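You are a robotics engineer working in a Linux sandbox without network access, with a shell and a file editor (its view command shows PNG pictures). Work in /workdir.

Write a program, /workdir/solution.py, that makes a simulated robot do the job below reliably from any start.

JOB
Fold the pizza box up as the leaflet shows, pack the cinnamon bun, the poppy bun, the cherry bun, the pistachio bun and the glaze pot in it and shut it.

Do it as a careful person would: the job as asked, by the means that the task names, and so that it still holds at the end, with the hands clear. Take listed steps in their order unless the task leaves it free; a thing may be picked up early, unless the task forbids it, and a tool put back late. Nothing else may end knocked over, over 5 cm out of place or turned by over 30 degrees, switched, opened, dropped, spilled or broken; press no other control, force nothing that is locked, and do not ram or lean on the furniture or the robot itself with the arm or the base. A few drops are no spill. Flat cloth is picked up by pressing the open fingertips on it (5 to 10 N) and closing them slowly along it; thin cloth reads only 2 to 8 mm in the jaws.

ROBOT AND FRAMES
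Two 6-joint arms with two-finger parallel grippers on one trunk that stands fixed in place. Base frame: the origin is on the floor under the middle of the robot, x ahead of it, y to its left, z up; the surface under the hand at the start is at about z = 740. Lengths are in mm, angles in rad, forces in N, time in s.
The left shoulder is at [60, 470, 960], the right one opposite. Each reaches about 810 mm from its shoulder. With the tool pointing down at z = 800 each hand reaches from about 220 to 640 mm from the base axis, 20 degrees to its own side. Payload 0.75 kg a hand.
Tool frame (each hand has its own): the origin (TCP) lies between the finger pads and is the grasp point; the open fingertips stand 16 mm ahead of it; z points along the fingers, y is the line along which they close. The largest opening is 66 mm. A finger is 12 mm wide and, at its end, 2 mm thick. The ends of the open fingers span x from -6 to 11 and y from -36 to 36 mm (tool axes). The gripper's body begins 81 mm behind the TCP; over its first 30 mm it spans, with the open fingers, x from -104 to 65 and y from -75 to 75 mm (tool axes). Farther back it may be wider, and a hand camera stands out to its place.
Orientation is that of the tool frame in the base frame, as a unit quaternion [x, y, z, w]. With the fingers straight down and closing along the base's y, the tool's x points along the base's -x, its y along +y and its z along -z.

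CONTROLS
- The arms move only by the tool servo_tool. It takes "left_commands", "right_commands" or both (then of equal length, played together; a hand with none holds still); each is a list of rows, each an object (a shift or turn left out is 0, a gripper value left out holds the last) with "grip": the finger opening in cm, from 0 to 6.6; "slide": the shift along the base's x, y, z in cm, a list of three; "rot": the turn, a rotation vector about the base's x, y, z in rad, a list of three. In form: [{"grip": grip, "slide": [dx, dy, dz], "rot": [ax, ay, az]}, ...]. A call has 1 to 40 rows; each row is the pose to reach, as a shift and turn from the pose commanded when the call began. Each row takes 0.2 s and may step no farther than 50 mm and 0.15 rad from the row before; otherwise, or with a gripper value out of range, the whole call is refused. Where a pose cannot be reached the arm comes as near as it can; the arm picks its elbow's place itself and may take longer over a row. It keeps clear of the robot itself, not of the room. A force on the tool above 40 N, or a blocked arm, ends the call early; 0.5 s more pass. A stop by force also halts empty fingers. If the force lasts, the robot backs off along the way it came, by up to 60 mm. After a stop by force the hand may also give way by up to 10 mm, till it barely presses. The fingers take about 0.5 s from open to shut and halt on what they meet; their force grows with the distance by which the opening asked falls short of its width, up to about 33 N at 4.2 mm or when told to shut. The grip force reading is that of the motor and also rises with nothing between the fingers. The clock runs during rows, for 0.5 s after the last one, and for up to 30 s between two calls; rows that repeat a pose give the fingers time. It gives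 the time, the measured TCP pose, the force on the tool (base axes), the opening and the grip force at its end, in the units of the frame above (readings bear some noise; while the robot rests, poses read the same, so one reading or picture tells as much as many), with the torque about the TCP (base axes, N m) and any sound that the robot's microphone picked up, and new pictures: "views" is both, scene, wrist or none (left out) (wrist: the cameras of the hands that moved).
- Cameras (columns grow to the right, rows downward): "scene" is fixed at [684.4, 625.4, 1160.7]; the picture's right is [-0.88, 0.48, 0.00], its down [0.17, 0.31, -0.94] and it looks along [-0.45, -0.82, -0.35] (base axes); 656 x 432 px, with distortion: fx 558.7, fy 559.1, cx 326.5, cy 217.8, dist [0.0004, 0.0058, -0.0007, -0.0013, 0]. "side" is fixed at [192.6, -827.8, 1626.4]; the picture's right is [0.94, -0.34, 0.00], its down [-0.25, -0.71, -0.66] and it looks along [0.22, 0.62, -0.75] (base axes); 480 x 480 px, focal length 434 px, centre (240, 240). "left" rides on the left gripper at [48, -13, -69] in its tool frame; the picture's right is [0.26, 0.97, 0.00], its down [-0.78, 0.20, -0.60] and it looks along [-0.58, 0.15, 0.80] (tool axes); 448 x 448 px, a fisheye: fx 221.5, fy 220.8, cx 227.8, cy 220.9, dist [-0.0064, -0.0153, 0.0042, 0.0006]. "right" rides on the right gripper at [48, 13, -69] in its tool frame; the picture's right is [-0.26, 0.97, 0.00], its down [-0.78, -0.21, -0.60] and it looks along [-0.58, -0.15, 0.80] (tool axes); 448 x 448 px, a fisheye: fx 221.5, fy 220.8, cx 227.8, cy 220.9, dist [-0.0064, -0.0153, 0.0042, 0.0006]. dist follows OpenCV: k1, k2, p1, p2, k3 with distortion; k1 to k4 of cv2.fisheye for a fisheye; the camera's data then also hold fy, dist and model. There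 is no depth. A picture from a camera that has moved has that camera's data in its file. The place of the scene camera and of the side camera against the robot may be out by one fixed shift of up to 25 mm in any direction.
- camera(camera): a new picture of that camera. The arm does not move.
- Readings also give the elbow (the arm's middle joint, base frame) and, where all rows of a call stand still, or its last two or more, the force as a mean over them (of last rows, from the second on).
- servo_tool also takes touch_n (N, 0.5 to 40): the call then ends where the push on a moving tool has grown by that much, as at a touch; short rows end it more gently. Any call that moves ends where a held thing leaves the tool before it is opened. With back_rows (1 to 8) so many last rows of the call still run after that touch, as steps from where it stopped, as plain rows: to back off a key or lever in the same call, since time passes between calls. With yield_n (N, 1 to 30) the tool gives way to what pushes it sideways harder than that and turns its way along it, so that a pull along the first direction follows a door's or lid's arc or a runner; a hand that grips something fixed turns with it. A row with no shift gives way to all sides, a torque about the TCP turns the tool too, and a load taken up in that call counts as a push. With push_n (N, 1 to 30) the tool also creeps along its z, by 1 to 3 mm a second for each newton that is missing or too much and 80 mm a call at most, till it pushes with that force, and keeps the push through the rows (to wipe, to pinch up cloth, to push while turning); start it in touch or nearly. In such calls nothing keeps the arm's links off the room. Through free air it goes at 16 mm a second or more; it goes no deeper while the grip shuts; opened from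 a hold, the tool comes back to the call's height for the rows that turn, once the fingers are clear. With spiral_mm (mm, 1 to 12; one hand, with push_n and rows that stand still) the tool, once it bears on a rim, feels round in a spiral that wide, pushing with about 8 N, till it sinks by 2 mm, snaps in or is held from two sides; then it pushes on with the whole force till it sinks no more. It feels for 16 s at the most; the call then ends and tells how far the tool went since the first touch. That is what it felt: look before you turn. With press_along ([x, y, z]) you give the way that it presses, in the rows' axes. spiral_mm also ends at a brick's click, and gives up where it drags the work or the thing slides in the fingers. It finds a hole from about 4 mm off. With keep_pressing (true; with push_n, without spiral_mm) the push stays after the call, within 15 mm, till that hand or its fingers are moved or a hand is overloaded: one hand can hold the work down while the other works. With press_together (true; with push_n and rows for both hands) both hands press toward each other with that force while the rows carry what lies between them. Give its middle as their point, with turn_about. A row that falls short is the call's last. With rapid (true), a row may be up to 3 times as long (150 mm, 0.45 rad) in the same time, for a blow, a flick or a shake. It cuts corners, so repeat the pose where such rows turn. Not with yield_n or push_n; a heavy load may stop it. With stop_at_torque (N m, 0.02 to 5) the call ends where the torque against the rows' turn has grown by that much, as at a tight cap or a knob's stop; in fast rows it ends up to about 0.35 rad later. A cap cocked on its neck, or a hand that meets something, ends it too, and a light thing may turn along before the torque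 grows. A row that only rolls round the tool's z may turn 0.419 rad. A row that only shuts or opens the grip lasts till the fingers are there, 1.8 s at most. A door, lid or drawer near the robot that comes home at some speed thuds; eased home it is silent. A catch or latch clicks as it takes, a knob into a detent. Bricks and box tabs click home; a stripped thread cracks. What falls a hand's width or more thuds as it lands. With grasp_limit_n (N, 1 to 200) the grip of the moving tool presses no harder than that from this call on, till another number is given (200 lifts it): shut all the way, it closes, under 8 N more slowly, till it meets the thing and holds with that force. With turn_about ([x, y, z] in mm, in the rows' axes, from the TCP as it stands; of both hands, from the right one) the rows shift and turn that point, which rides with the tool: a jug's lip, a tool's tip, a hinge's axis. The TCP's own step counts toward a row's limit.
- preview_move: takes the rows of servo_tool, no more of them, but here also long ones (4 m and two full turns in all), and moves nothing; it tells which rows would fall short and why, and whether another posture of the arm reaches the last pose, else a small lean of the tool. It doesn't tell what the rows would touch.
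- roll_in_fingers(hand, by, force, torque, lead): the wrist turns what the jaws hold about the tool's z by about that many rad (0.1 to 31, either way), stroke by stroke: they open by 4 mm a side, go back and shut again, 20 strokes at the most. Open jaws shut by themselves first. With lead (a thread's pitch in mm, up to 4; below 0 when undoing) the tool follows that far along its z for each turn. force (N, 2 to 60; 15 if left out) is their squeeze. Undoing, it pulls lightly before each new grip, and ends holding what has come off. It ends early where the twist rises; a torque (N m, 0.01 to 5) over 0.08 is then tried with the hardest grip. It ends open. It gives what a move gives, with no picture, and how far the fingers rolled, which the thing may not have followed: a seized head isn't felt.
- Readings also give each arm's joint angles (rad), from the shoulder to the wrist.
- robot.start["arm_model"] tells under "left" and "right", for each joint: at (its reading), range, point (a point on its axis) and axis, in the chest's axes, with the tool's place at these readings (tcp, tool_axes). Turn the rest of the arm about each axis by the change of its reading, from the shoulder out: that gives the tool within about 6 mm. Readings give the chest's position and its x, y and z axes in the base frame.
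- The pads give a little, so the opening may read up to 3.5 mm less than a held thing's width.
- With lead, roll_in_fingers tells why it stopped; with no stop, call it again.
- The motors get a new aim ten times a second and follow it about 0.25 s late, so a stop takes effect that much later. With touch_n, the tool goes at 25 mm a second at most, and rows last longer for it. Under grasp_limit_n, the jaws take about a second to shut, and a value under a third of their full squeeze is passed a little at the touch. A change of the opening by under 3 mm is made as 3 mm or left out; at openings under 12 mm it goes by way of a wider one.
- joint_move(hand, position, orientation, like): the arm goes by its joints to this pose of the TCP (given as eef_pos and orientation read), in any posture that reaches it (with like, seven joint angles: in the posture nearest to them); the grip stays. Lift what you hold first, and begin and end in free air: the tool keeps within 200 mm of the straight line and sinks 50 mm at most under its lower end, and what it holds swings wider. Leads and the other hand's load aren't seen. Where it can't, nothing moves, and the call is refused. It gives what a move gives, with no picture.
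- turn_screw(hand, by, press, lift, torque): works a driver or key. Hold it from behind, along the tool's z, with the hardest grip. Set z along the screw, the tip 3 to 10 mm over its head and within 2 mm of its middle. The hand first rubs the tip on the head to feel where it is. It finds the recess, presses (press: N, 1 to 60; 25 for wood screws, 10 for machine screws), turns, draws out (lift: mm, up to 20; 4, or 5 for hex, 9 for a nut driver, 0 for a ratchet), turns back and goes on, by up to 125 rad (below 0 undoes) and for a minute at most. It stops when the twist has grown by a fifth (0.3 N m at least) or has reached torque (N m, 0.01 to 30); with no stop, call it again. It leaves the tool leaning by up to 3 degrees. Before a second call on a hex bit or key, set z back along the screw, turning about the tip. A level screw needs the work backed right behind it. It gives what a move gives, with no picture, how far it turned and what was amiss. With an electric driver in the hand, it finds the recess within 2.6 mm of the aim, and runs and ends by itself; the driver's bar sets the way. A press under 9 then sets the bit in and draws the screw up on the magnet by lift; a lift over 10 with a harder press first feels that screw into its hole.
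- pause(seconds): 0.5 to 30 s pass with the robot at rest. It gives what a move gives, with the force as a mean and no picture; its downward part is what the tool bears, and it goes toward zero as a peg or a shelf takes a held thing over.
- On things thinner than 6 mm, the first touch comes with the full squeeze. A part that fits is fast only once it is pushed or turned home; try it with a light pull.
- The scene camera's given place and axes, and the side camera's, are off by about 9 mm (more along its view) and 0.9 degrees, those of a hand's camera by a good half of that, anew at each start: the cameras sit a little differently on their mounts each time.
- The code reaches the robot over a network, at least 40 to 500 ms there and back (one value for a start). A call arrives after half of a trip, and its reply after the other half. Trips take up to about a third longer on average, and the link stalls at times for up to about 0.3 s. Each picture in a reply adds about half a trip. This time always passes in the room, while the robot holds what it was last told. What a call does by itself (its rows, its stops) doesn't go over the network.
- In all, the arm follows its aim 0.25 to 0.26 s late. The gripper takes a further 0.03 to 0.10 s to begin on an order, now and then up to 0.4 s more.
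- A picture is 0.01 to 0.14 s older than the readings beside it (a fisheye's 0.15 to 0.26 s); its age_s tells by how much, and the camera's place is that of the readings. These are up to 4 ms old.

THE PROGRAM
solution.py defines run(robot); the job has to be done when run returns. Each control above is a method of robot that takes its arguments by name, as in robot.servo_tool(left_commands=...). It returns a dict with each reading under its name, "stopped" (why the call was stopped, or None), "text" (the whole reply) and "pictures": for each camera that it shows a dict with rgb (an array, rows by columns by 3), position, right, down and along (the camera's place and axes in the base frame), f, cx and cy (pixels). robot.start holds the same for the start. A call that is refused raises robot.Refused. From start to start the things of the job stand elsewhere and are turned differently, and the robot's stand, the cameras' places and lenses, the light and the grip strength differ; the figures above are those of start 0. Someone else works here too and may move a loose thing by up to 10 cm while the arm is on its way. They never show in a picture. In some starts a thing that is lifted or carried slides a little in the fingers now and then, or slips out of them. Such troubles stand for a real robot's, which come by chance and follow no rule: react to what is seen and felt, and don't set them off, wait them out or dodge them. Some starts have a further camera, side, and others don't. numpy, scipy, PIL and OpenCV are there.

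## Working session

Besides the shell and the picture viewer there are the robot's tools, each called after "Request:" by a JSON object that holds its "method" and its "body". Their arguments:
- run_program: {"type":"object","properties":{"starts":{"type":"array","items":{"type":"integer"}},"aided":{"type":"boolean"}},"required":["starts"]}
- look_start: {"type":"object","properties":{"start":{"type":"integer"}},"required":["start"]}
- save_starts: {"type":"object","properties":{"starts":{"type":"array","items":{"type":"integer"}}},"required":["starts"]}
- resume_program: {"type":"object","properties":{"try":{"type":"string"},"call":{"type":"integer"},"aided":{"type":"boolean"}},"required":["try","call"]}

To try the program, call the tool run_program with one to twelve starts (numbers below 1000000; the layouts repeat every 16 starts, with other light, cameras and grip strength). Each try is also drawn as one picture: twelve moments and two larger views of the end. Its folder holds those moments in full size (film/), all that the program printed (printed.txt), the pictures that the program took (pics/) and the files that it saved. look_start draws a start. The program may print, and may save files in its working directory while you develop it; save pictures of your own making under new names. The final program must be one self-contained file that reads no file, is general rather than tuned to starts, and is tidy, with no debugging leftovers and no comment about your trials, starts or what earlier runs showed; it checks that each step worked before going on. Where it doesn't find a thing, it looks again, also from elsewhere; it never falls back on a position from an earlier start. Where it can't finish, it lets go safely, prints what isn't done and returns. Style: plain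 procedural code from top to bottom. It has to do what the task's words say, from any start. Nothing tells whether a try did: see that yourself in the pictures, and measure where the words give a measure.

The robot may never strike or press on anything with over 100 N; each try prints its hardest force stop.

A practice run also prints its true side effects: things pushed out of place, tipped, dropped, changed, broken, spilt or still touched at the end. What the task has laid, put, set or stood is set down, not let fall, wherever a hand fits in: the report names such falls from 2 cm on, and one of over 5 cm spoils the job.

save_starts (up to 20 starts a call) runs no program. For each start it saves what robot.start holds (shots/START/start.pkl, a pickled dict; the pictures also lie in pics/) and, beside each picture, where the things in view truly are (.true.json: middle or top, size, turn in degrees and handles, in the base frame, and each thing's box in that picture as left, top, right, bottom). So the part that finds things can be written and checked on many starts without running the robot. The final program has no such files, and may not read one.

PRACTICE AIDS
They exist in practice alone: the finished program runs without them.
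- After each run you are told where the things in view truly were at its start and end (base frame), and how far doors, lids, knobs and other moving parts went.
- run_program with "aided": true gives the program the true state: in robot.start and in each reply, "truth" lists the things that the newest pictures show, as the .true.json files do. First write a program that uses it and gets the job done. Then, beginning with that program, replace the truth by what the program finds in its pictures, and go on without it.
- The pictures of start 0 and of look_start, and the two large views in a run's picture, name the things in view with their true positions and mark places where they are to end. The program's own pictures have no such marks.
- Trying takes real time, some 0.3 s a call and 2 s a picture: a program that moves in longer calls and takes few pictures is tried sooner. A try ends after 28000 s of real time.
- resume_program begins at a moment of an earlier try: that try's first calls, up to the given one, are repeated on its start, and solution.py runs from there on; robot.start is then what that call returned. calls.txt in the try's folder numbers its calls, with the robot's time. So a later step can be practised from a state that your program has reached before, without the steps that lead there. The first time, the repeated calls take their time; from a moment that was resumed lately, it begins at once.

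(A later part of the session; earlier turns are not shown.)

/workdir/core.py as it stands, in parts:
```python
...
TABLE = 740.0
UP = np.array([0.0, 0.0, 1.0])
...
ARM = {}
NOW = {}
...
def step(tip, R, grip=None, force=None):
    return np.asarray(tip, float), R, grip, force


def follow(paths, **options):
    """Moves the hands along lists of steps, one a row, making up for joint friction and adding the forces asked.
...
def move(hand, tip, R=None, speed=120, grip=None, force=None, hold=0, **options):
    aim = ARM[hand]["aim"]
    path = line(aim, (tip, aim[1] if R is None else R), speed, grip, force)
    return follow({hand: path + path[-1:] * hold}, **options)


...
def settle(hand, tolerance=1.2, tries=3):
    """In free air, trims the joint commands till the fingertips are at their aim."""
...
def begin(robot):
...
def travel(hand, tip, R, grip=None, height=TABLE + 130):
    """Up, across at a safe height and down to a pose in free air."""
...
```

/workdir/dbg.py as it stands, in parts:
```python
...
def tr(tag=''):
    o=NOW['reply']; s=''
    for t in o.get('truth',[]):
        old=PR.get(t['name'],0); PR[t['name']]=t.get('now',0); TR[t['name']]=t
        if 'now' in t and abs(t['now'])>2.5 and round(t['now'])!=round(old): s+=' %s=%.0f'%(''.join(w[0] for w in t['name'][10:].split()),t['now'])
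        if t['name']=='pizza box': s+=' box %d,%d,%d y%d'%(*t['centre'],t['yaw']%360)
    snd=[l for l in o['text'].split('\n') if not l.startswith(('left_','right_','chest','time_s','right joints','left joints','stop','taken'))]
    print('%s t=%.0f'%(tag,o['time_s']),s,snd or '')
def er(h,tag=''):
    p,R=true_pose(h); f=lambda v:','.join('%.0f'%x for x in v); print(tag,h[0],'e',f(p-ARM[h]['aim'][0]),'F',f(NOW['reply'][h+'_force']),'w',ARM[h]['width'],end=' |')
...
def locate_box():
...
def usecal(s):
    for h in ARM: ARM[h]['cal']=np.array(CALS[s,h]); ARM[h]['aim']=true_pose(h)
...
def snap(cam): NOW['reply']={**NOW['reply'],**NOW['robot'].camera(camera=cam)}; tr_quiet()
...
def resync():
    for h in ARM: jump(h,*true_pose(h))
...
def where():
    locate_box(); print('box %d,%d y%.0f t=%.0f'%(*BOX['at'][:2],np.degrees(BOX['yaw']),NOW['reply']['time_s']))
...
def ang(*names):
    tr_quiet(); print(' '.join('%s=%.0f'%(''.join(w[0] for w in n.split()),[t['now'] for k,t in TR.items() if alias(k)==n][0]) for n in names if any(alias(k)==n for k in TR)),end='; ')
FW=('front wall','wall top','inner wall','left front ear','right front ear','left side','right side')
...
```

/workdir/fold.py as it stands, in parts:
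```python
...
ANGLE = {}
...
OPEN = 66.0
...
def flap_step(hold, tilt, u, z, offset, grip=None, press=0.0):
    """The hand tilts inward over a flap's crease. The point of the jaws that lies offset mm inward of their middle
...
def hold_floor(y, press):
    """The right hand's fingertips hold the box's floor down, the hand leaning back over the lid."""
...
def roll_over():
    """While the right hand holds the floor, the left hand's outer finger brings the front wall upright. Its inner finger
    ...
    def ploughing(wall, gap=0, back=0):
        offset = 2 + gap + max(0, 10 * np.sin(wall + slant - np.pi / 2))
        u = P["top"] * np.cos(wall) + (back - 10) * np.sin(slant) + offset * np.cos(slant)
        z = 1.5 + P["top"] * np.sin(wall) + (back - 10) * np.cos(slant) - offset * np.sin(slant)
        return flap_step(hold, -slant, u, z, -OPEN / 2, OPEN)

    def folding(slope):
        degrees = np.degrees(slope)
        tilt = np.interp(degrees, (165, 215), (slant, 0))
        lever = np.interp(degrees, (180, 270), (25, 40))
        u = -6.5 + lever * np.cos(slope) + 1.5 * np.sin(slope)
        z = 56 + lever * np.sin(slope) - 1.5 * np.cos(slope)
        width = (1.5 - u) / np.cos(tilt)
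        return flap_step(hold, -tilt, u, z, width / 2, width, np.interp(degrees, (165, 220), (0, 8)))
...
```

```bash
cd /workdir && cat fold.py; cat dbg.py; cat tmp/r.py; cat mk.sh pr.sh
```

```text
BOX = {"at": np.zeros(3), "yaw": 0.0}
ANGLE = {}
CARD = 3.0
OPEN = 66.0
LEVEL = -0.038
WORK = np.array([415.0, -270.0, TABLE])
P = {"inset": 11.0, "press": 22.0, "limit": 11.0, "top": 58.5, "first": 0.33}
# Flaps that are raised off the table: the middle of the crease, the way the flap points, its width, and the places
# along the crease where a hand may take it.
FLAPS = {"right side": ((91.5, 0), (1, 0), 53.0, (0, -40, 40)), "left side": ((-91.5, 0), (-1, 0), 53.0, (0, -40, 40)),
         "right wing": ((87, 258), (1, 0), 44.5, (0, -25, 25)), "left wing": ((-87, 258), (-1, 0), 44.5, (0, -25, 25)),
         "flap": ((0, 333.4), (0, 1), 44.3, (0, -35, 35)), "inner wall": ((0, -156.3), (0, -1), 49.7, (0,)),
         "wall top": ((0, -149.5), (0, -1), 56.0, (0,)), "front wall": ((0, -96.5), (0, -1), 59.0, (0,))}


def on_box(x, y, z=0.0):
    return BOX["at"] + rot_z(BOX["yaw"]) @ [x, y, z]


def box_way(x, y, z=0.0):
    return rot_z(BOX["yaw"]) @ [x, y, z]


def kept_angle(folded):
    """What a crease keeps of the angle to which it was folded."""
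    return max(0.0, 0.59 * (folded - np.radians(13)))


def finger_at(point, R, offset, grip=None, force=None):
    """The step that puts the jaws' lowest corner, offset mm along their closing line, at a point."""
    return step(point - R @ [3.5 - 5 * np.tanh(12 * R[2, 0]), offset, 0], R, grip, force)


def flap_step(hold, tilt, u, z, offset, grip=None, press=0.0):
    """The hand tilts inward over a flap's crease. The point of the jaws that lies offset mm inward of their middle
    is u mm outside the crease and z mm over the table."""
    name, flip, lean, along = hold
    (x, y), (dx, dy) = FLAPS[name][:2]
    out = box_way(dx, dy)
    R = tool_axes(np.sin(tilt) * out - np.cos(tilt) * UP, flip * out) @ rot_y(lean)
    return finger_at(on_box(x + along * dy, y + along * dx, z) + u * out, R, -flip * offset, grip, -press * UP)


BITE_POSES = [(-0.075, -5, 70, 33), (-0.075, -5, 3, 33), (0.3, -18, 3, 30), (0.58, -18, 3, 30), (0.84, -18, 3, 28)]
PINCH_POSES = [(0, 25, 65, 0), (0, 25, 10, 0), (0, 0, 28, 0), (0.3, -8, 27, 0), (0.6, -16, 24, 0), (0.87, -21, 19, 0), (0.87, -35, 3, 4)]


def flap_hold(name, poses, hand="right"):
    """The best way for a hand to go through these poses at a flap, and its leeway."""
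    rated = []
    for lean in (0, -0.17, 0.17, -0.35, 0.35):
        for along in FLAPS[name][3]:
            for flip in (1, -1):
                hold = (name, flip, lean, along)
                room = leeway(hand, [flap_step(hold, *pose) for pose in poses])
                rated.append((min(room, 0.12) - 0.15 * abs(lean) - abs(along) / 2000, room, hold))
    return max(rated)[:0:-1]


def come_down(pose, grip, clear=20):
    """Brings the right hand to just over a pose, trims it there and lowers it."""
    travel("right", pose[0] + clear * UP, pose[1], grip, TABLE + 110)
    settle("right")
    return move("right", pose[0], speed=50)


def tilt_at(name):
    along = true_pose("right")[1][:, 2]
    return np.arctan2(along @ box_way(*FLAPS[name][1]), -along[2])


def outer_height(name):
    tip, R = true_pose("right")
    return tip[2] + np.sign(R[:, 1] @ box_way(*FLAPS[name][1])) * R[2, 1] * ARM["right"]["width"] / 2


def bite(name):
    """The outer finger slides over the table up to the flap's edge, the inner one stands on the card inside the crease,
    and the hand squeezes and tilts, which lifts the edge; then it lets the flap spring back."""
    arm, size, angle = ARM["right"], FLAPS[name][2], max(ANGLE[name], 0)
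    flat = angle < np.radians(6)
    top = np.radians(33 if flat or name == "wall top" else 42 if name == "front wall" else 48)
    hold = flap_hold(name, [(-0.08, -5, 70, 33), (-0.08, -5, 3, 33)] + [(t, -18, 3, 30) for t in (top / 3, top / 1.5, top)])[0]
    reach = size * np.cos(angle) + 2 * np.sin(angle)
    width = min(OPEN, reach + {"inner wall": 4.5, "front wall": 30}.get(name, 13))
    inset, level = width - reach, -0.04

    def sliding(u, press):
        return flap_step(hold, -0.085, reach + u, 0, -width / 2, width, press)

    def standing(tilt, w, grip, press):
        return flap_step(hold, tilt, -inset - 5, CARD, w / 2, grip, press)
    come_down(sliding(8, 3), width, 15 + size * np.sin(angle) + 45 * (name == "front wall"))
    follow({"right": [sliding(u, 3) for u in (8, 8, 5, 2, -1, -4, -5)] + [sliding(-5, 18)] * 2})
    if flat:
        ground = outer_height(name)
        for _ in range(4):
            follow({"right": [standing(level, width, width, 20)] * 2})
            gap = outer_height(name) - ground
            note("g%.1f" % gap)
            if gap > 0.15:
                level -= (gap - 0.2) / width
                break
            level += 0.015
    if follow({"right": [standing(level, width, width, 20)] * 2 + [standing(level, width - 1, width - 12, 21)] * 4}, grasp_limit_n=P["limit"]):
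        note("c%.0f" % (arm["width"] - width))
        if flat: note("g%.1f" % (outer_height(name) - ground))
        inside = np.clip(arm["width"] + 1.5 - reach, 1, inset)
        tilts = np.r_[-0.02, 0.02, np.linspace(0, top, int(top / 0.08) + 1)[1:]]
        rise = np.minimum(np.sin(angle) + (3 + inside * np.sin(tilts)) / size, 0.8)
        widths = size * np.sqrt(1 - rise ** 2) + inside * np.cos(tilts)
        widths += np.linspace(arm["width"] - widths[0], -3 * top, len(tilts))
        if follow({"right": [standing(t, w, w - 9 - 8 * t, 21 - 8 * t) for t, w in zip(tilts, widths)]}) and (arm["width"] > widths[-1] - 9 or not flat):
            wait(4)
        note("t%.0f" % (arm["width"] - widths[-1]), name); ang(*FW[:3])
    tilt = tilt_at(name)
    follow({"right": [standing(tilt, w, w, 6) for w in np.linspace(arm["width"], OPEN, 5)] + [standing(tilt, OPEN, OPEN, 6)]
            + [standing(t, OPEN, OPEN, 6) for t in np.linspace(tilt, 0, 8)]})
    move("right", arm["aim"][0] + 70 * UP, grip=OPEN)


def pinch_over(name, flatten):
    """Stands a half raised flap up between the fingers and bends it inward. To flatten it, the inner finger then
    steps down on the card and the outer one presses the flap further. The wall top is taken aslant and pressed down hard,
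    which passes the rest of the bend on to its second crease."""
    arm, size, double = ARM["right"], FLAPS[name][2], name == "wall top"
    first, top, press = (-P["first"], np.radians(55), 22) if double else (0.0, np.radians(50 if flatten else 52), 6)
    hold = flap_hold(name, PINCH_POSES + [(first, 40, 20, 0)])[0]
    angle, overlap = ANGLE[name] - first, 0.34 * size

    def around(t, u, z, grip=None, push=0.0, out=0.0, up=1.5):
        return flap_step(hold, t, out + u * np.cos(t) - z * np.sin(t), up + u * np.sin(t) + z * np.cos(t), 0, grip, push)
    outer, high = size * np.cos(angle) + 2, 0.9 * size - overlap
    low = np.clip(size * np.sin(angle) - overlap, 2.5 - (outer + 8) * np.tan(first), high)
    inner = (low - 1.5) / np.tan(angle) - 2
    middle = (inner + outer) / 2
    come_down(around(first, middle, low), abs(outer - inner) + 16, overlap + 15)
    follow({"right": [around(first, middle, low, 0)] * 3
            + [around(first, middle * (1 - u), low + (high - low) * u, 0) for u in np.linspace(0, 1, 9)[1:]]
            + [around(first, 0, high, 0)] * 2 + [around(first, 0, high - 2, 0, 6)] * 2}, grasp_limit_n=200)
    note("r%.1f" % arm["width"], name); ang(*FW[:3])
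    radius = (true_pose("right")[0][2] - TABLE - 1.5) / np.cos(first)

    def pinched(t, push):
        if double:
            return around(t, 0, radius - 6.8, 0, push, 3.5 + 4 * (t - first), 7)
        return around(t, 0, radius, 0, push)

    def anchored(t, w, grip, push):
        return flap_step(hold, t, 1.3 - radius / np.sin(top), CARD, w / 2, grip, push)
    if not 0.8 < arm["width"] < 4:
        move("right", arm["aim"][0], grip=OPEN, hold=3)
    elif follow({"right": [pinched(first, press)] * 2 + [pinched(t, press) for t in np.linspace(first, top, 13)] + [pinched(top, press)]}) and flatten:
        note("o", name)
        gap = (radius * np.cos(top) - 1.5) / np.sin(top)
        follow({"right": [anchored(top, gap + 3, gap, 10)] * 3 + [anchored(top, w, w - 3, 15) for w in np.linspace(gap, 7, 6)] + [anchored(top, 7, 4, 15)] * 2})
        wait(5); note("f", name)
        follow({"right": [anchored(top - 0.5 * w / OPEN, w, w, 7) for w in np.arange(12, OPEN + 1, 6)]})
    else:
        wait(7); note("o", name); ang(*FW[:3]); er("right")
        follow({"right": [pinched(t, 2) for t in np.linspace(tilt_at(name), 0.1, 7)]})
        move("right", arm["aim"][0], grip=30, hold=3)
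    move("right", arm["aim"][0] - 60 * arm["aim"][1][:, 2])


def raise_flap(name, least, flatten=False):
    """Works at a flap, by the means that suits its angle, till it keeps at least that angle."""
    for _ in range(9):
        look_at(name)
        if ANGLE[name] > least:
            return
        if np.linalg.norm(BOX["at"] - WORK) > 30 or abs(BOX["yaw"] - np.pi) > 0.12:
            if ANGLE["right side"] > 1.0:
                slide_box("right side", WORK, np.pi)
                look_at(name)
        if ANGLE[name] < np.radians(17 if name == "wall top" else 29):
            bite(name)
        else:
            pinch_over(name, flatten)
    raise Stuck("the %s does not stay up" % name)


def ear_step(corner, flip, degrees, width, z=CARD, press=0.0):
    """One finger stands on the floor inside a corner; the other is swung round it, from outside the side wall inward.
    The hand first leans back, so that the standing finger props the side wall, and at the end away from that wall."""
    sx, sy = corner

    def ahead(a):
        return box_way(-sx * np.sin(np.radians(a)), sy * np.cos(np.radians(a)))
    way, bias = ahead(degrees - 90), 0.08 * flip * sx * sy
    lean = np.interp(degrees, (75, 150), (-0.1, 0.27)) + bias
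    upright = np.interp(-bias, (-0.1, 0.27), (75, 150))
    R = tool_axes(0.06 * way - np.tan(lean) * ahead(degrees) - UP, flip * way)
    point = on_box(65.5 * sx, 51.7 * sy, z) - 5 * (1 - np.tanh(12 * lean)) * ahead(upright)
    return finger_at(point, R, -flip * width / 2, width if width > 3 else 0, -press * UP)


EAR_SWEEP = [(a, np.interp(a, (66, 80, 95, 120, 135, 150), (66, 57, 44, 25, 14, 2))) for a in range(30, 151, 6)]


def ear_hold(corner):
    return max((leeway("right", [ear_step(corner, flip, *EAR_SWEEP[0], 75)] + [ear_step(corner, flip, *s) for s in EAR_SWEEP[::2]]), flip)
               for flip in (1, -1))[::-1]


def fold_ear(corner):
    arm = ARM["right"]
    flip, room = ear_hold(corner)
    travel("right", *ear_step(corner, flip, *EAR_SWEEP[0], 75)[:2], OPEN, TABLE + 90)
    settle("right")
    follow({"right": line(arm["aim"], ear_step(corner, flip, *EAR_SWEEP[0]), 70) + [ear_step(corner, flip, *EAR_SWEEP[0], press=18)] * 2})
    for i in range(0, len(EAR_SWEEP), 4):
        follow({"right": [ear_step(corner, flip, *s, press=20) for s in EAR_SWEEP[i:i + 4]]}, grasp_limit_n=200); earnote(corner)
    wait(5); earnote(corner)
    follow({"right": [ear_step(corner, flip, *s, press=12) for s in ((144, 11), (138, 19), (132, 27), (126, 34), (120, 41), (114, 47), (108, 53))]})
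    move("right", arm["aim"][0] + 75 * UP)


def drag_box(at):
    """Presses the fingertips on the box's floor and draws it over the table to a new place."""
    old = BOX["at"].copy()
    count = int(np.linalg.norm(at - old) / 12) + 1

    def plan(closing, lean, spot):
        R = tool_axes(-UP, box_way(*closing)) @ rot_y(lean)
        path = [finger_at(old + (at - old) * u + box_way(0, spot, CARD), R, 0, 20, -18 * UP) for u in np.arange(count + 1) / count]
        return min(leeway("right", path[::3] + path[-1:]), 0.12) - 0.15 * abs(lean) - spot / 2000, path
    path = max((plan(closing, lean, spot) for closing in ((1, 0), (-1, 0), (0, 1), (0, -1))
                for lean in (0, -0.3, 0.3) for spot in (0, 50)), key=lambda rated: rated[0])[1]
    come_down(path[0], 20)
    follow({"right": path[:1] * 2 + path + path[-1:]})
    move("right", path[-1][0] + 70 * UP)


def slide_box(name, at, yaw):
    """Takes a standing flap between the fingers and slides the box over the table to a new place."""
    old, old_yaw, tilt = BOX["at"].copy(), BOX["yaw"], ANGLE[name] - np.pi / 2
    swing = (yaw - old_yaw + np.pi) % (2 * np.pi) - np.pi
    count = int(max(np.linalg.norm(at - old) / 14, abs(swing) / 0.04)) + 1

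    def plan(hold):
        path = []
        for u in np.arange(count + 1) / count:
            BOX["at"], BOX["yaw"] = old + (at - old) * u, old_yaw + swing * u
            path.append(flap_step(hold, tilt, -28 * np.sin(tilt), 28 * np.cos(tilt), 0, 0))
        return min(leeway("right", path[::3] + path[-1:]), 0.12) - 0.15 * abs(hold[2]), path
    path = max((plan((name, flip, lean, along)) for lean in (0, -0.3, 0.3) for along in FLAPS[name][3] for flip in (1, -1)),
               key=lambda rated: rated[0])[1]
    tip, R = path[0][:2]
    travel("right", tip - 45 * R[:, 2], R, 40, TABLE + 110)
    move("right", tip, speed=70)
    follow({"right": [path[0]] * 4 + path + path[-1:]}, grasp_limit_n=200)
    move("right", path[-1][0], grip=30, hold=2)
    move("right", path[-1][0] - 50 * path[-1][1][:, 2])


def hold_floor(y, press):
    """The right hand's fingertips hold the box's floor down, the hand leaning back over the lid."""
    rated = []
    for lean in (0.5, 0.35):
        R = tool_axes(box_way(0, -np.sin(lean), -np.cos(lean)), box_way(1, 0))
        R = R if R[:, 0] @ box_way(0, -1) > 0 else R @ rot_z(np.pi)
        pose = finger_at(on_box(0, y, CARD), R, 0, 40, -press * UP)
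        rated.append((min(leeway("right", [pose]), 0.1) + lean / 10, pose))
    pose = max(rated, key=lambda r: r[0])[1]
    come_down(pose, 40, 30)
    follow({"right": [pose] * 3})


def roll_over():
    """While the right hand holds the floor, the left hand's outer finger brings the front wall upright. Its inner finger
    then folds the inner wall down over the ears, and the jaws close on the doubled wall till its tabs are home."""
    arm, name, slant = ARM["left"], "front wall", 0.6
    hold = flap_hold(name, [(-slant, 45, 90, -33), (-slant, 40, 30, -33), (-slant, 0, 47, -33), (-0.3, 0, 44, -20), (0, 0, 22, 0)], "left")[0]

    def ploughing(wall, gap=0, back=0):
        offset = 2 + gap + max(0, 10 * np.sin(wall + slant - np.pi / 2))
        u = P["top"] * np.cos(wall) + (back - 10) * np.sin(slant) + offset * np.cos(slant)
        z = 1.5 + P["top"] * np.sin(wall) + (back - 10) * np.cos(slant) - offset * np.sin(slant)
        return flap_step(hold, -slant, u, z, -OPEN / 2, OPEN)

    def folding(slope):
        degrees = np.degrees(slope)
        tilt = np.interp(degrees, (165, 215), (slant, 0))
        lever = np.interp(degrees, (180, 270), (25, 40))
        u = -6.5 + lever * np.cos(slope) + 1.5 * np.sin(slope)
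        z = 56 + lever * np.sin(slope) - 1.5 * np.cos(slope)
        width = (1.5 - u) / np.cos(tilt)
        return flap_step(hold, -tilt, u, z, width / 2, width, np.interp(degrees, (165, 220), (0, 8)))
    start = ANGLE[name]
    hold_floor(5, 18)
    travel("left", *ploughing(start, 7, 65)[:2], OPEN, TABLE + 130)
    settle("left")
    move("left", ploughing(start, 7)[0], speed=60)
    path = [ploughing(wall) for wall in np.linspace(start, np.pi / 2, 11)] + [ploughing(np.pi / 2)]
    path += [folding(np.radians(165))] * 2 + [folding(slope) for slope in np.radians(np.arange(170, 246, 5))]
    for i in range(0, len(path), 4):
        ok = follow({"left": path[i:i + 4]}, grasp_limit_n=200)
        if not ok: break
    return hold
import pickle
np.set_printoptions(precision=1,suppress=True,linewidth=200)
TR={};PR={}
def debug(*a,**k): print(*a,**k)
def tr(tag=''):
    o=NOW['reply']; s=''
    for t in o.get('truth',[]):
        old=PR.get(t['name'],0); PR[t['name']]=t.get('now',0); TR[t['name']]=t
        if 'now' in t and abs(t['now'])>2.5 and round(t['now'])!=round(old): s+=' %s=%.0f'%(''.join(w[0] for w in t['name'][10:].split()),t['now'])
        if t['name']=='pizza box': s+=' box %d,%d,%d y%d'%(*t['centre'],t['yaw']%360)
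    snd=[l for l in o['text'].split('\n') if not l.startswith(('left_','right_','chest','time_s','right joints','left joints','stop','taken'))]
    print('%s t=%.0f'%(tag,o['time_s']),s,snd or '')
def er(h,tag=''):
    p,R=true_pose(h); f=lambda v:','.join('%.0f'%x for x in v); print(tag,h[0],'e',f(p-ARM[h]['aim'][0]),'F',f(NOW['reply'][h+'_force']),'w',ARM[h]['width'],end=' |')
CALS= {(0, 'right'): [-0.00945, -0.00272, 0.00386, 0.03703, -0.01185, 0.01735, -0.86276, -2.7309, 0.32524, -4.55429, -3.57339, 9.79986, -0.00062, -0.02345, 0.01875], (0, 'left'): [0.00781, 0.00112, -0.01235, -0.00622, 0.01618, -0.02214, 2.59882, 2.46937, -1.66987, -1.69764, 0.11549, -2.49272, -0.00095, -0.00944, 0.02256], (3, 'right'): [-0.00918, -0.002, -0.00045, 0.03591, 0.03202, -0.02601, 5.79795, -2.69412, -0.28994, 8.14306, -4.39379, -6.23499, 0.00788, -0.00051, 0.00697], (3, 'left'): [0.01646, 0.00814, -0.00743, -0.05152, -0.002, -0.0161, 0.04589, -1.62392, -2.0177, -0.72513, 1.94099, 6.39648, -0.00877, 0.00243, 0.01141], (15, 'right'): [-0.00923, -0.00053, 0.00612, 0.02368, -0.04798, 0.00257, -7.71209, -0.28298, 1.62472, -2.38419, 8.28306, 2.00787, -0.00103, 0.02841, -0.02945], (15, 'left'): [-0.0085, -0.00835, 0.01093, 0.03287, 0.00428, -0.0254, 3.75221, -0.00657, -4.05883, 0.62442, -0.16573, -4.62412, -0.00273, -0.00822, 0.02556]}


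def locate_box():
    tr_quiet()
    b=TR['pizza box']; c=complex(*b['centre'][:2]); r=np.exp(1j*np.radians(b['yaw']))*9000
    now={t['name']:t for t in NOW['reply']['truth']}
    for k,v in {'right side':91.5,'left side':-91.5,'front wall':-96.5j,'back wall':96.5j,'lid':149.7j}.items():
        if 'pizza box '+k in now: r+=(complex(*now['pizza box '+k]['pivot'][:2])-c)*np.conj(v)
    BOX['at']=np.array([c.real,c.imag,TABLE]); BOX['yaw']=np.angle(r)%(2*np.pi)
    for k,t in TR.items():
        if 'now' in t: ANGLE[alias(k)]=np.radians(t['now'])
    if 'pizza box wall top' in TR and 'pizza box inner wall' in TR: ANGLE['inner wall']=np.radians(TR['pizza box inner wall']['now']+TR['pizza box wall top']['now']); ANGLE['wall top']=np.radians(0.88*TR['pizza box inner wall']['now']+TR['pizza box wall top']['now'])
def tr_quiet():
    for t in NOW['reply'].get('truth',[]): TR[t['name']]=t
def usecal(s):
    for h in ARM: ARM[h]['cal']=np.array(CALS[s,h]); ARM[h]['aim']=true_pose(h)
def look(tag='',cam='scene'):
    NOW['reply']={**NOW['reply'],**NOW['robot'].camera(camera=cam)}; tr(tag)
def jtorque(h):
    o=NOW['reply']; q=ARM[h]['q']; s=-1 if h=='left' else 1
    tip,R=forward(h,q); J=forward(h,q,True)
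    A=np.array([turn_between(R,forward(h,q+1e-5*np.eye(6)[i])[1])/1e-5 for i in range(6)]).T
    F=np.array(o[h+'_force']); T=np.array(o[h+'_ft_torque'])+np.cross(-TIP*R[:,2]/1000,F)
    cp,cR=ARM[h]['sent']; qc=inverse(h,cp+TIP*cR[:,2],cR)
    return J.T@F/1000+A.T@T, q-qc

def alias(n):
    n=n[10:]
    return 'flap' if 'flap' in n else n.replace('lid wing','wing')
def seen(name): return name in [alias(t['name']) for t in NOW['reply']['truth']]
def snap(cam): NOW['reply']={**NOW['reply'],**NOW['robot'].camera(camera=cam)}; tr_quiet()
def look_at(name):
    tr_quiet()
    for cam in ('right','scene','side'):
        if not seen(name): snap(cam)
    if not seen(name) and name in FLAPS:
        travel('right',*flap_step(flap_hold(name,BITE_POSES)[0],0,0,120,0)[:2]); snap('right')
    locate_box(); print('| %s %.0f'%(''.join(w[0] for w in name.split()),np.degrees(ANGLE[name])),end=' ')
def slow(paths,n=2,**k):
    c=max(len(p) for p in paths.values())
    for i in range(0,c,n):
        ok=follow({h:p[i:i+n] or p[-1:] for h,p in paths.items()},**k)
        for h in paths: er(h,str(i))
        tr()
def resync():
    for h in ARM: jump(h,*true_pose(h))
def note(tag,name=None):
    tr_quiet(); a=''
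    if name:
        n=[t['now'] for k,t in TR.items() if alias(k)==name or (name=='inner wall' and alias(k)=='wall top')]
        a='=%.0f'%sum(n)
    print(tag+a,end=' ')
def where():
    locate_box(); print('box %d,%d y%.0f t=%.0f'%(*BOX['at'][:2],np.degrees(BOX['yaw']),NOW['reply']['time_s']))
def which():
    tr_quiet(); c=TR['pizza box']['centre']; return {431:0,392:3,439:15}[min((431,392,439),key=lambda v:abs(v-c[0]))]
def diag(name,tag=''):
    locate_box(); p,R=true_pose('right'); (x,y),(dx,dy)=FLAPS[name][:2]; out=box_way(dx,dy); c=on_box(x,y); w=ARM['right']['width']
    f=sorted([p+R@[3.5-5*np.tanh(12*R[2,0]),s*w/2,0] for s in (1,-1)],key=lambda v:v@out); F=np.array(NOW['reply']['right_force'])
    print('%s tl%.0f in %.1f,%.1f out %.1f,%.1f w%.1f g%.0f F%.0f,%.0f a%.1f b%.0f'%(tag,1000*tilt_at(name),(f[0]-c)@out,f[0][2]-TABLE,(f[1]-c)@out,f[1][2]-TABLE,w,NOW['reply']['right_gripper_force'],F@out,F[2],np.degrees(ANGLE[name]),c@out))
def ang(*names):
    tr_quiet(); print(' '.join('%s=%.0f'%(''.join(w[0] for w in n.split()),[t['now'] for k,t in TR.items() if alias(k)==n][0]) for n in names if any(alias(k)==n for k in TR)),end='; ')
FW=('front wall','wall top','inner wall','left front ear','right front ear','left side','right side')
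def earnote(c):
    tr_quiet(); s='right' if c[0]>0 else 'left'; e='front' if c[1]<0 else 'back'
    print('%.0f/%.0f'%(TR['pizza box %s %s ear'%(s,e)]['now'],TR['pizza box %s side'%s]['now']),end=' ')
def run(robot):
    begin(robot); usecal(3); resync(); snap('scene'); snap('right'); locate_box(); where()
    raise_flap('wall top',np.radians(65)); ang(*FW); where()
    for i in range(5):
        look_at('front wall')
        if ANGLE['front wall']>np.radians(28): break
        bite('front wall'); where()
    slide_box('right side',np.array([400,-75,TABLE]),np.pi); ang(*FW); where()
    snap('scene')
#!/bin/bash
cd /workdir; cat core.py fold.py dbg.py $1 > solution.py; python3 -m pyflakes solution.py 2>/dev/null | head; python3 -c "import ast;ast.parse(open('solution.py').read())"
#!/bin/bash
# pr.sh [n] : head of the newest printed.txt, leaving out what run_program's tail shows
f=$(ls -d /workdir/runs/* | tail -1)/printed.txt; head -c -${1:-1950} $f | cut -c1-170
```

```bash
cd /workdir && ls runs | tail -12; ls runs/050_start3 runs/050_start3/film 2>/dev/null | head -40; cat runs/048_start3/printed.txt | cut -c1-400 | tail -30; echo; cat runs/049_start3/printed.txt | cut -c1-400 | tail -30
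```

```text
039_start3
040_start3
041_start3
042_start3
043_start3
044_start3
045_start3
046_start3
047_start3
048_start3
049_start3
050_start3
runs/050_start3:
calls.txt
film
film.png
pics
printed.txt
solution.py

runs/050_start3/film:
00_438s.png
01_442s.png
02_444s.png
03_497s.png
04_525s.png
05_553s.png
06_583s.png
07_615s.png
08_649s.png
09_723s.png
10_741s.png
11_741s.png
box 414,-298 y178 t=614
| fw 1 g-0.0 g1.2 c-3 g0.1 t-12=26 fw=26 wt=110 iw=4; box 412,-314 y178 t=644
| fw 13 c-5 t-7=57 fw=57 wt=75 iw=4; box 411,-328 y178 t=677
| fw 30 fw=30 wt=75 iw=4 lfe=84 rfe=85 ls=85 rs=83; box 400,-78 y179 t=693
 l e 1,4,-5 F 0,2,-8 w 66.1 | t=708  box 401,-77,741 y178 iw=4 wt=75 fw=42 lfe=84 rfe=85 ls=85 rs=83 lbe=84 rbe=83 
 l e 2,5,-4 F -10,12,2 w 66.1 | t=710  box 401,-77,741 y178 fw=65 lfe=86 
 l e 1,5,-2 F -8,12,4 w 66.1 | t=712  box 401,-77,741 y178 wt=71 fw=84 lfe=89 rfe=95 ls=84 rs=82 
 l e 1,2,-1 F -7,10,4 w 38.1 | t=714  box 401,-77,741 y178 wt=77 iw=6 fw=87 lfe=93 rfe=99 ls=86 rs=85 
 l e 1,3,-2 F -8,11,5 w 35.0 | t=716  box 401,-77,741 y178 wt=93 iw=8 fw=88 lfe=94 ls=90 rs=91 
 l e 2,2,4 F -11,16,11 w 34.7 | t=717  box 401,-77,741 y178 wt=94 iw=14 lfe=90 rfe=97 rs=92 
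 l e 1,1,-5 F 0,-0,6 w 28.0 | t=720  box 401,-77,741 y178 wt=98 iw=47 fw=90 rfe=91 rs=91 
 l e 1,-0,0 F 11,-14,6 w 21.0 | t=722  box 401,-77,741 y178 iw=61 rfe=90 
 l e 0,-3,3 F 11,-16,7 w 19.6 | t=724  box 401,-77,741 y178 iw=64 fw=89 wt=96 
 l e 0,-5,4 F 9,-14,14 w 19.6 | t=726  box 401,-77,741 y178 iw=65 
 t=728  box 401,-77,741 y178 iw=57 wt=97 
 t=729  box 401,-77,741 y178 iw=34 wt=75 fw=51 ls=87 rs=84 lfe=85 rfe=86 

box 400,-78 y179 t=695
 l e 1,-6,11 F 3,-8,12 w 46.8 | t=724  box 401,-78,741 y178 iw=111 wt=12 fw=81 lfe=89 rfe=98 ls=88 rs=92 lbe=84 rbe=83 
 l e 1,-6,21 F -3,2,23 w 43.1 | t=727  box 401,-78,741 y178 iw=122 wt=3 fw=87 
 l e 2,-8,20 F 4,-8,9 w 42.3 |24.8  t=728  box 401,-78,741 y178 iw=123 wt=5 rfe=97 
 l e 1,-10,19 F 7,-11,7 w 41.7 |29.2  t=730  box 401,-78,741 y178 iw=124 rfe=96 
 l e 1,-10,17 F 12,-18,4 w 40.9 |26.8  t=732  box 401,-78,741 y178 wt=6 fw=86 rfe=95 
 l e 1,-12,16 F 11,-18,2 w 40.3 |25.7  t=733  box 401,-78,741 y178 wt=8 rfe=94 
 l e -0,-12,13 F 12,-22,1 w 38.9 |27.4  t=735  box 400,-76,741 y179 iw=126 fw=87 rfe=93 ls=89 
 l e -1,-11,12 F 6,-14,0 w 37.0 |27.3  t=736  box 399,-75,741 y179 iw=128 fw=88 wt=10 
 l e 1,1,-3 F -9,10,12 w 8.1 | t=739  box 400,-76,741 y178 fw=90 iw=109 wt=71 lfe=90 rfe=90 rs=89 
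 t=741  box 400,-76,741 y178 wt=69 
 t=743  box 400,-76,741 y178 iw=74 wt=41 fw=51 ls=87 lfe=85 rs=85 rfe=86 
```

View /workdir/start0/pics/000_scene.png

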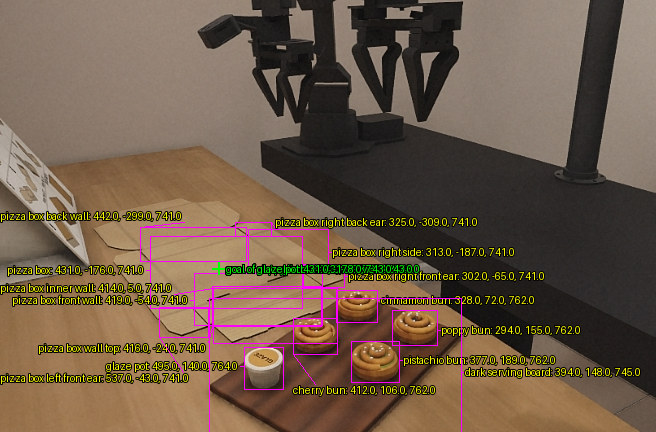

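```bash
cd /workdir && python3 - <<'E'
import re
s=open('fold.py').read()
i=s.index("    def folding(slope):")
s=s[:i]+'''    def folding(slope):
        degrees = np.degrees(slope)
        tilt = np.interp(degrees, (165, 215), (slant, 0))
        lever = np.interp(degrees, (180, 250), (25, 45))
        u = -6.5 + lever * np.cos(slope) + 1.5 * np.sin(slope)
        z = np.interp(degrees, (150, 190), (57, 54)) + lever * np.sin(slope) - 1.5 * np.cos(slope)
        width = (1.5 - u) / np.cos(tilt)
        return flap_step(hold, -tilt, u, z, width / 2, width, np.interp(degrees, (165, 220), (0, 8)))

    def between(a, b, count):
        return [step(a[0] + (b[0] - a[0]) * u, b[1], a[2] + (b[2] - a[2]) * u) for u in np.arange(1, count + 1) / count]
    start = ANGLE[name]
    hold_floor(5, 18)
    travel("left", *ploughing(start, 7, 65)[:2], OPEN, TABLE + 130)
    settle("left")
    move("left", ploughing(start, 7)[0], speed=60)
    path = [ploughing(wall) for wall in np.linspace(start, np.pi / 2, 11)] + [ploughing(np.pi / 2)]
    path += between(path[-1], folding(np.radians(165)), 8) + [folding(slope) for slope in np.radians(np.arange(170, 251, 5))]
    for i in range(0, len(path), 6):
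        ok = follow({"left": path[i:i + 6]}, grasp_limit_n=200); ang(*FW[:3]); er('left'); print()
        if not ok: break
    return hold
'''
open('fold.py','w').write(s)
E
cat > tmp/r.py <<'E'
def run(robot):
    begin(robot); usecal(3); resync(); snap('scene'); snap('right'); locate_box(); where()
    hold=roll_over()
    def pinch(w,z,grip,press): return flap_step(hold,0,1.5,z,-w/2,grip,press)
    for w in (21,18,15,12,10,9,9):
        follow({'left':[pinch(max(w,ARM['left']['width']-2),9,w-3,4)]*3},grasp_limit_n=200); er('left'); print(NOW['reply']['left_gripper_force'],end=' '); tr()
    for pr in (10,16):
        follow({'left':[pinch(ARM['left']['width'],9,0,pr)]*3}); er('left'); tr()
    snap('scene')
    follow({'left':[pinch(w,9,w,2) for w in (14,18,22,26,30)]}); tr()
    move('left',ARM['left']['aim'][0]+80*UP); tr(); ang(*FW)
E
./mk.sh tmp/r.py; sed -n 298,306p runs/048_start3/calls.txt | cut -c1-150
```

```text
298 682.0 s servo_tool
299 683.6 s servo_tool
300 689.7 s servo_tool
301 691.3 s servo_tool
302 692.7 s servo_tool
303 693.9 s servo_tool
304 696.7 s joint_move
305 698.1 s servo_tool
306 699.5 s servo_tool
```

Request:
{"method": "resume_program", "body": {"try": "048_start3", "call": 302, "aided": true}}

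```text
start 3: the program ran to its end; ended at 748 s after 35 calls; force stops 0; side effects: bun box is still touched; picture: runs/051_start3/film.png
truly, at the start (base frame, mm): pizza box middle [392.0, -210.0, 741.0], turned -167.0 degrees; cinnamon bun middle [327.0, 106.0, 762.0]; pizza box inside top [392.0, -212.0, 743.0], turned -167.0 degrees; poppy bun middle [328.0, 196.0, 762.0]; cherry bun middle [418.0, 105.0, 762.0]; pistachio bun middle [418.0, 195.0, 762.0]; glaze pot middle [507.0, 105.0, 764.0], turned -90.0 degrees; dark serving board middle [418.0, 150.0, 745.0], turned -90.0 degrees; pizza box right side middle [277.0, -237.0, 741.0], turned to 0.0 degrees (shut 90.0, open 0.0); pizza box right front ear middle [249.0, -118.0, 741.0], turned to -0.0 degrees (shut 90.0, open 0.0); pizza box inner wall middle [350.0, -33.0, 741.0], turned to 0.0 degrees (shut 90.0, open 0.0); pizza box front wall middle [364.0, -90.0, 741.0], turned to -0.0 degrees (shut 90.0, open 0.0); pizza box wall top middle [357.0, -61.0, 741.0], turned to -0.0 degrees (shut 90.0, open 0.0); pizza box right back ear middle [305.0, -357.0, 741.0], turned to 0.0 degrees (shut 90.0, open 0.0); pizza box left front ear middle [479.0, -64.0, 741.0], turned to -0.0 degrees (shut 90.0, open 0.0); pizza box left side middle [507.0, -183.0, 741.0], turned to 0.0 degrees (shut 90.0, open 0.0)
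truly, at the end (base frame, mm): pizza box middle [401.0, -77.0, 741.0], turned 178.0 degrees; cinnamon bun middle [327.0, 106.0, 762.0]; pizza box inside top [401.0, -79.0, 743.0], turned 178.0 degrees; poppy bun middle [328.0, 196.0, 762.0]; cherry bun middle [417.0, 104.0, 762.0]; pistachio bun middle [418.0, 195.0, 762.0]; glaze pot middle [507.0, 105.0, 764.0], turned -90.0 degrees; pizza box wall top middle [404.0, 16.0, 795.0], turned to 81.7 degrees (shut 90.0, open 0.0); pizza box inner wall middle [403.0, 12.0, 769.0], turned to 97.5 degrees (shut 90.0, open 0.0); pizza box front wall middle [404.0, 19.0, 768.0], turned to 89.5 degrees (shut 90.0, open 0.0); pizza box left side middle [493.0, -80.0, 768.0], turned to 88.8 degrees (shut 90.0, open 0.0); pizza box right side middle [309.0, -75.0, 768.0], turned to 88.8 degrees (shut 90.0, open 0.0); pizza box left front ear middle [466.0, 14.0, 769.0], turned to 89.6 degrees (shut 90.0, open 0.0); pizza box right front ear middle [341.0, 18.0, 769.0], turned to 89.6 degrees (shut 90.0, open 0.0); pizza box left back ear middle [461.0, -176.0, 769.0], turned to 83.5 degrees (shut 90.0, open 0.0); pizza box right back ear middle [335.0, -173.0, 769.0], turned to 82.8 degrees (shut 90.0, open 0.0)
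truly, parts that move: pizza box right side turns from 90 (shut) to 0 (open) degrees: 0 at the start, 0 to 91.5 on the way, 88.8 at the end; pizza box right front ear turns from 90 (shut) to 0 (open) degrees: -0 at the start, -0 to 98.9 on the way, 89.6 at the end; pizza box inner wall turns from 90 (shut) to 0 (open) degrees: 0 at the start, 0 to 108.7 on the way, 97.5 at the end; pizza box front wall turns from 90 (shut) to 0 (open) degrees: -0 at the start, -0 to 90.4 on the way, 89.5 at the end; pizza box wall top turns from 90 (shut) to 0 (open) degrees: -0 at the start, -0 to 98.5 on the way, 81.7 at the end; pizza box right back ear turns from 90 (shut) to 0 (open) degrees: 0 at the start, 0 to 82.8 on the way, 82.8 at the end; pizza box left front ear turns from 90 (shut) to 0 (open) degrees: -0 at the start, -0 to 93.7 on the way, 89.6 at the end; pizza box left side turns from 90 (shut) to 0 (open) degrees: 0 at the start, 0 to 90.1 on the way, 88.8 at the end
box 400,-78 y179 t=695
fw=53 wt=75 iw=4;  l e -0,5,-5 F -9,10,1 w 66.1 |
fw=86 wt=70 iw=4;  l e 1,4,-3 F -9,12,3 w 66.1 |
fw=86 wt=71 iw=5;  l e 2,2,-4 F 1,-1,4 w 45.6 |
fw=88 wt=87 iw=7;  l e 2,2,-0 F -8,10,5 w 35.8 |
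fw=90 wt=92 iw=17;  l e 3,-0,7 F -10,15,13 w 37.8 |
fw=90 wt=98 iw=58;  l e -1,1,-5 F 4,-9,4 w 28.0 |
fw=90 wt=98 iw=59;  l e -1,-1,-3 F 11,-17,5 w 26.3 |
 l e -0,0,0 F 8,-10,13 w 23.8 |29.1  t=731  box 401,-77,741 y179 iw=64 fw=89 wt=96 lfe=90 rfe=90 ls=90 rs=91 lbe=84 rbe=83 
 l e -1,-1,-0 F 6,-7,-1 w 22.4 |25.3  t=732  box 401,-77,741 y179 iw=71 wt=91 
 l e -1,-1,0 F 11,-13,2 w 20.7 |26.8  t=734  box 401,-77,741 y179 iw=78 wt=87 rs=90 
 l e -1,-0,0 F 9,-11,3 w 18.5 |25.6  t=736  box 401,-77,741 y178 iw=86 wt=81 
 l e -1,-1,0 F 8,-10,3 w 16.5 |19.5  t=737  box 401,-77,741 y178 iw=93 wt=76 
 l e -0,2,-0 F 1,0,3 w 9.8 |19.0  t=739  box 401,-77,741 y178 fw=90 iw=109 wt=70 ls=89 rs=88 
 l e 0,0,-1 F 10,-14,2 w 8.7 |14.6  t=740  box 401,-77,741 y178 iw=107 wt=73 
 l e 0,-0,-0 F 9,-13,8 w 8.1 | t=742  box 401,-77,741 y178 wt=74 
 l e -0,-1,-0 F 9,-12,13 w 8.1 | t=743  box 401,-77,741 y178 iw=106 
 t=746  box 401,-77,741 y178 iw=98 wt=81 rs=89 ['heard: click, click']
 t=748  box 401,-77,741 y178 wt=82 
fw=90 wt=82 iw=98 lfe=90 rfe=90 ls=89 rs=89;
```

```bash
cd /workdir
tail -12 runs/051_start3/calls.txt; diff <(sed -n '/^def bite/,/^def raise_flap/p' runs/047_start3/solution.py) <(sed -n '/^def bite/,/^def raise_flap/p' fold.py); tail -22 runs/047_start3/solution.py; cat runs/047_start3/printed.txt | cut -c1-500
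```

```text
326 730.9 s servo_tool
327 732.3 s servo_tool
328 733.8 s servo_tool
329 735.7 s servo_tool
330 737.2 s servo_tool
331 738.8 s servo_tool
332 740.3 s servo_tool
333 741.9 s servo_tool
334 743.3 s servo_tool
335 743.6 s camera
336 745.9 s servo_tool
337 747.5 s servo_tool
6c6
<     top = np.radians(33 if flat else 42 if name == "front wall" else 48)
---
>     top = np.radians(33 if flat or name == "wall top" else 42 if name == "front wall" else 48)
47,54c47,59
<     """Stands a half raised flap upright between the fingers and bends it inward. To flatten it, the inner finger then
<     steps down on the card and the outer one presses the flap further."""
<     arm, size, angle = ARM["right"], FLAPS[name][2], ANGLE[name]
<     hold = flap_hold(name, PINCH_POSES)[0]
<     top, overlap = np.radians(50 if flatten else 55 if name == "wall top" else 52), 0.34 * size
<     high = 0.9 * size + 2 - overlap
<     low = np.clip(size * np.sin(angle) + 2 - overlap, CARD + 1, high)
<     inner, outer = (low - 3) / np.tan(angle) - 2, size * np.cos(angle) + 2
---
>     """Stands a half raised flap up between the fingers and bends it inward. To flatten it, the inner finger then
>     steps down on the card and the outer one presses the flap further. The wall top is taken aslant and pressed down hard,
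>     which passes the rest of the bend on to its second crease."""
>     arm, size, double = ARM["right"], FLAPS[name][2], name == "wall top"
>     first, top, press = (-P["first"], np.radians(55), 22) if double else (0.0, np.radians(50 if flatten else 52), 6)
>     hold = flap_hold(name, PINCH_POSES + [(first, 40, 20, 0)])[0]
>     angle, overlap = ANGLE[name] - first, 0.34 * size
> 
>     def around(t, u, z, grip=None, push=0.0, out=0.0, up=1.5):
>         return flap_step(hold, t, out + u * np.cos(t) - z * np.sin(t), up + u * np.sin(t) + z * np.cos(t), 0, grip, push)
>     outer, high = size * np.cos(angle) + 2, 0.9 * size - overlap
>     low = np.clip(size * np.sin(angle) - overlap, 2.5 - (outer + 8) * np.tan(first), high)
>     inner = (low - 1.5) / np.tan(angle) - 2
56,59c61,64
<     come_down(flap_step(hold, 0, middle, low, 0), abs(outer - inner) + 16, overlap + 15)
<     follow({"right": [flap_step(hold, 0, middle, low, 0, 0)] * 3
<             + [flap_step(hold, 0, middle * (1 - u), low + (high - low) * u, 0, 0) for u in np.linspace(0, 1, 9)[1:]]
<             + [flap_step(hold, 0, 0, high, 0, 0)] * 2 + [flap_step(hold, 0, 0, high - 2, 0, 0, 6)] * 2}, grasp_limit_n=200)
---
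>     come_down(around(first, middle, low), abs(outer - inner) + 16, overlap + 15)
>     follow({"right": [around(first, middle, low, 0)] * 3
>             + [around(first, middle * (1 - u), low + (high - low) * u, 0) for u in np.linspace(0, 1, 9)[1:]]
>             + [around(first, 0, high, 0)] * 2 + [around(first, 0, high - 2, 0, 6)] * 2}, grasp_limit_n=200)
61c66
<     radius = true_pose("right")[0][2] - TABLE - 1.5
---
>     radius = (true_pose("right")[0][2] - TABLE - 1.5) / np.cos(first)
63,64c68,71
<     def pinched(t, press):
<         return flap_step(hold, t, -radius * np.sin(t), 1.5 + radius * np.cos(t) + 4 * (name == "wall top") * min(1, t / 0.5), 0, 0, press)
---
>     def pinched(t, push):
>         if double:
>             return around(t, 0, radius - 6.8, 0, push, 3.5 + 4 * (t - first), 7)
>         return around(t, 0, radius, 0, push)
66,67c73,74
<     def anchored(t, w, grip, press):
<         return flap_step(hold, t, 1.3 - radius / np.sin(top), CARD, w / 2, grip, press)
---
>     def anchored(t, w, grip, push):
>         return flap_step(hold, t, 1.3 - radius / np.sin(top), CARD, w / 2, grip, push)
70c77
<     elif follow({"right": [pinched(t, 6) for t in np.linspace(0, top, 10)] + [pinched(top, 6)]}) and flatten:
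---
>     elif follow({"right": [pinched(first, press)] * 2 + [pinched(t, press) for t in np.linspace(first, top, 13)] + [pinched(top, press)]}) and flatten:
77c84
<         wait(7); note("o", name); ang(*FW[:3])
---
>         wait(7); note("o", name); ang(*FW[:3]); er("right")
    if name:
        n=[t['now'] for k,t in TR.items() if alias(k)==name or (name=='inner wall' and alias(k)=='wall top')]
        a='=%.0f'%sum(n)
    print(tag+a,end=' ')
def where():
    locate_box(); print('box %d,%d y%.0f t=%.0f'%(*BOX['at'][:2],np.degrees(BOX['yaw']),NOW['reply']['time_s']))
def which():
    tr_quiet(); c=TR['pizza box']['centre']; return {431:0,392:3,439:15}[min((431,392,439),key=lambda v:abs(v-c[0]))]
def diag(name,tag=''):
    locate_box(); p,R=true_pose('right'); (x,y),(dx,dy)=FLAPS[name][:2]; out=box_way(dx,dy); c=on_box(x,y); w=ARM['right']['width']
    f=sorted([p+R@[3.5-5*np.tanh(12*R[2,0]),s*w/2,0] for s in (1,-1)],key=lambda v:v@out); F=np.array(NOW['reply']['right_force'])
    print('%s tl%.0f in %.1f,%.1f out %.1f,%.1f w%.1f g%.0f F%.0f,%.0f a%.1f b%.0f'%(tag,1000*tilt_at(name),(f[0]-c)@out,f[0][2]-TABLE,(f[1]-c)@out,f[1][2]-TABLE,w,NOW['reply']['right_gripper_force'],F@out,F[2],np.degrees(ANGLE[name]),c@out))
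def ang(*names):
    tr_quiet(); print(' '.join('%s=%.0f'%(''.join(w[0] for w in n.split()),[t['now'] for k,t in TR.items() if alias(k)==n][0]) for n in names if any(alias(k)==n for k in TR)),end='; ')
FW=('front wall','wall top','inner wall','left front ear','right front ear','left side','right side')
def earnote(c):
    tr_quiet(); s='right' if c[0]>0 else 'left'; e='front' if c[1]<0 else 'back'
    print('%.0f/%.0f'%(TR['pizza box %s %s ear'%(s,e)]['now'],TR['pizza box %s side'%s]['now']),end=' ')
def run(robot):
    begin(robot); usecal(3); resync(); snap('scene'); snap('right'); locate_box(); where()
    raise_flap('wall top',np.radians(70)); ang(*FW); where()
    snap('scene')
box 414,-272 y177 t=442
| wt -0 g0.8 c-1 g0.5 t-15=6 fw=-0 wt=6 iw=-1; | wt 6 g0.2 c-1 g0.4 t-12=10 fw=-0 wt=10 iw=1; | wt 11 | wt 11 c-2 t-4=49 fw=-0 wt=49 iw=14; | wt 26 c-3 ~t-16=95 fw=-0 wt=95 iw=12; | wt 58 r2.0=83 fw=-0 wt=83 iw=9; o=126 fw=6 wt=126 iw=12; | wt 77 fw=1 wt=74 iw=4 lfe=84 rfe=85 ls=86 rs=83; box 414,-298 y178 t=612
```

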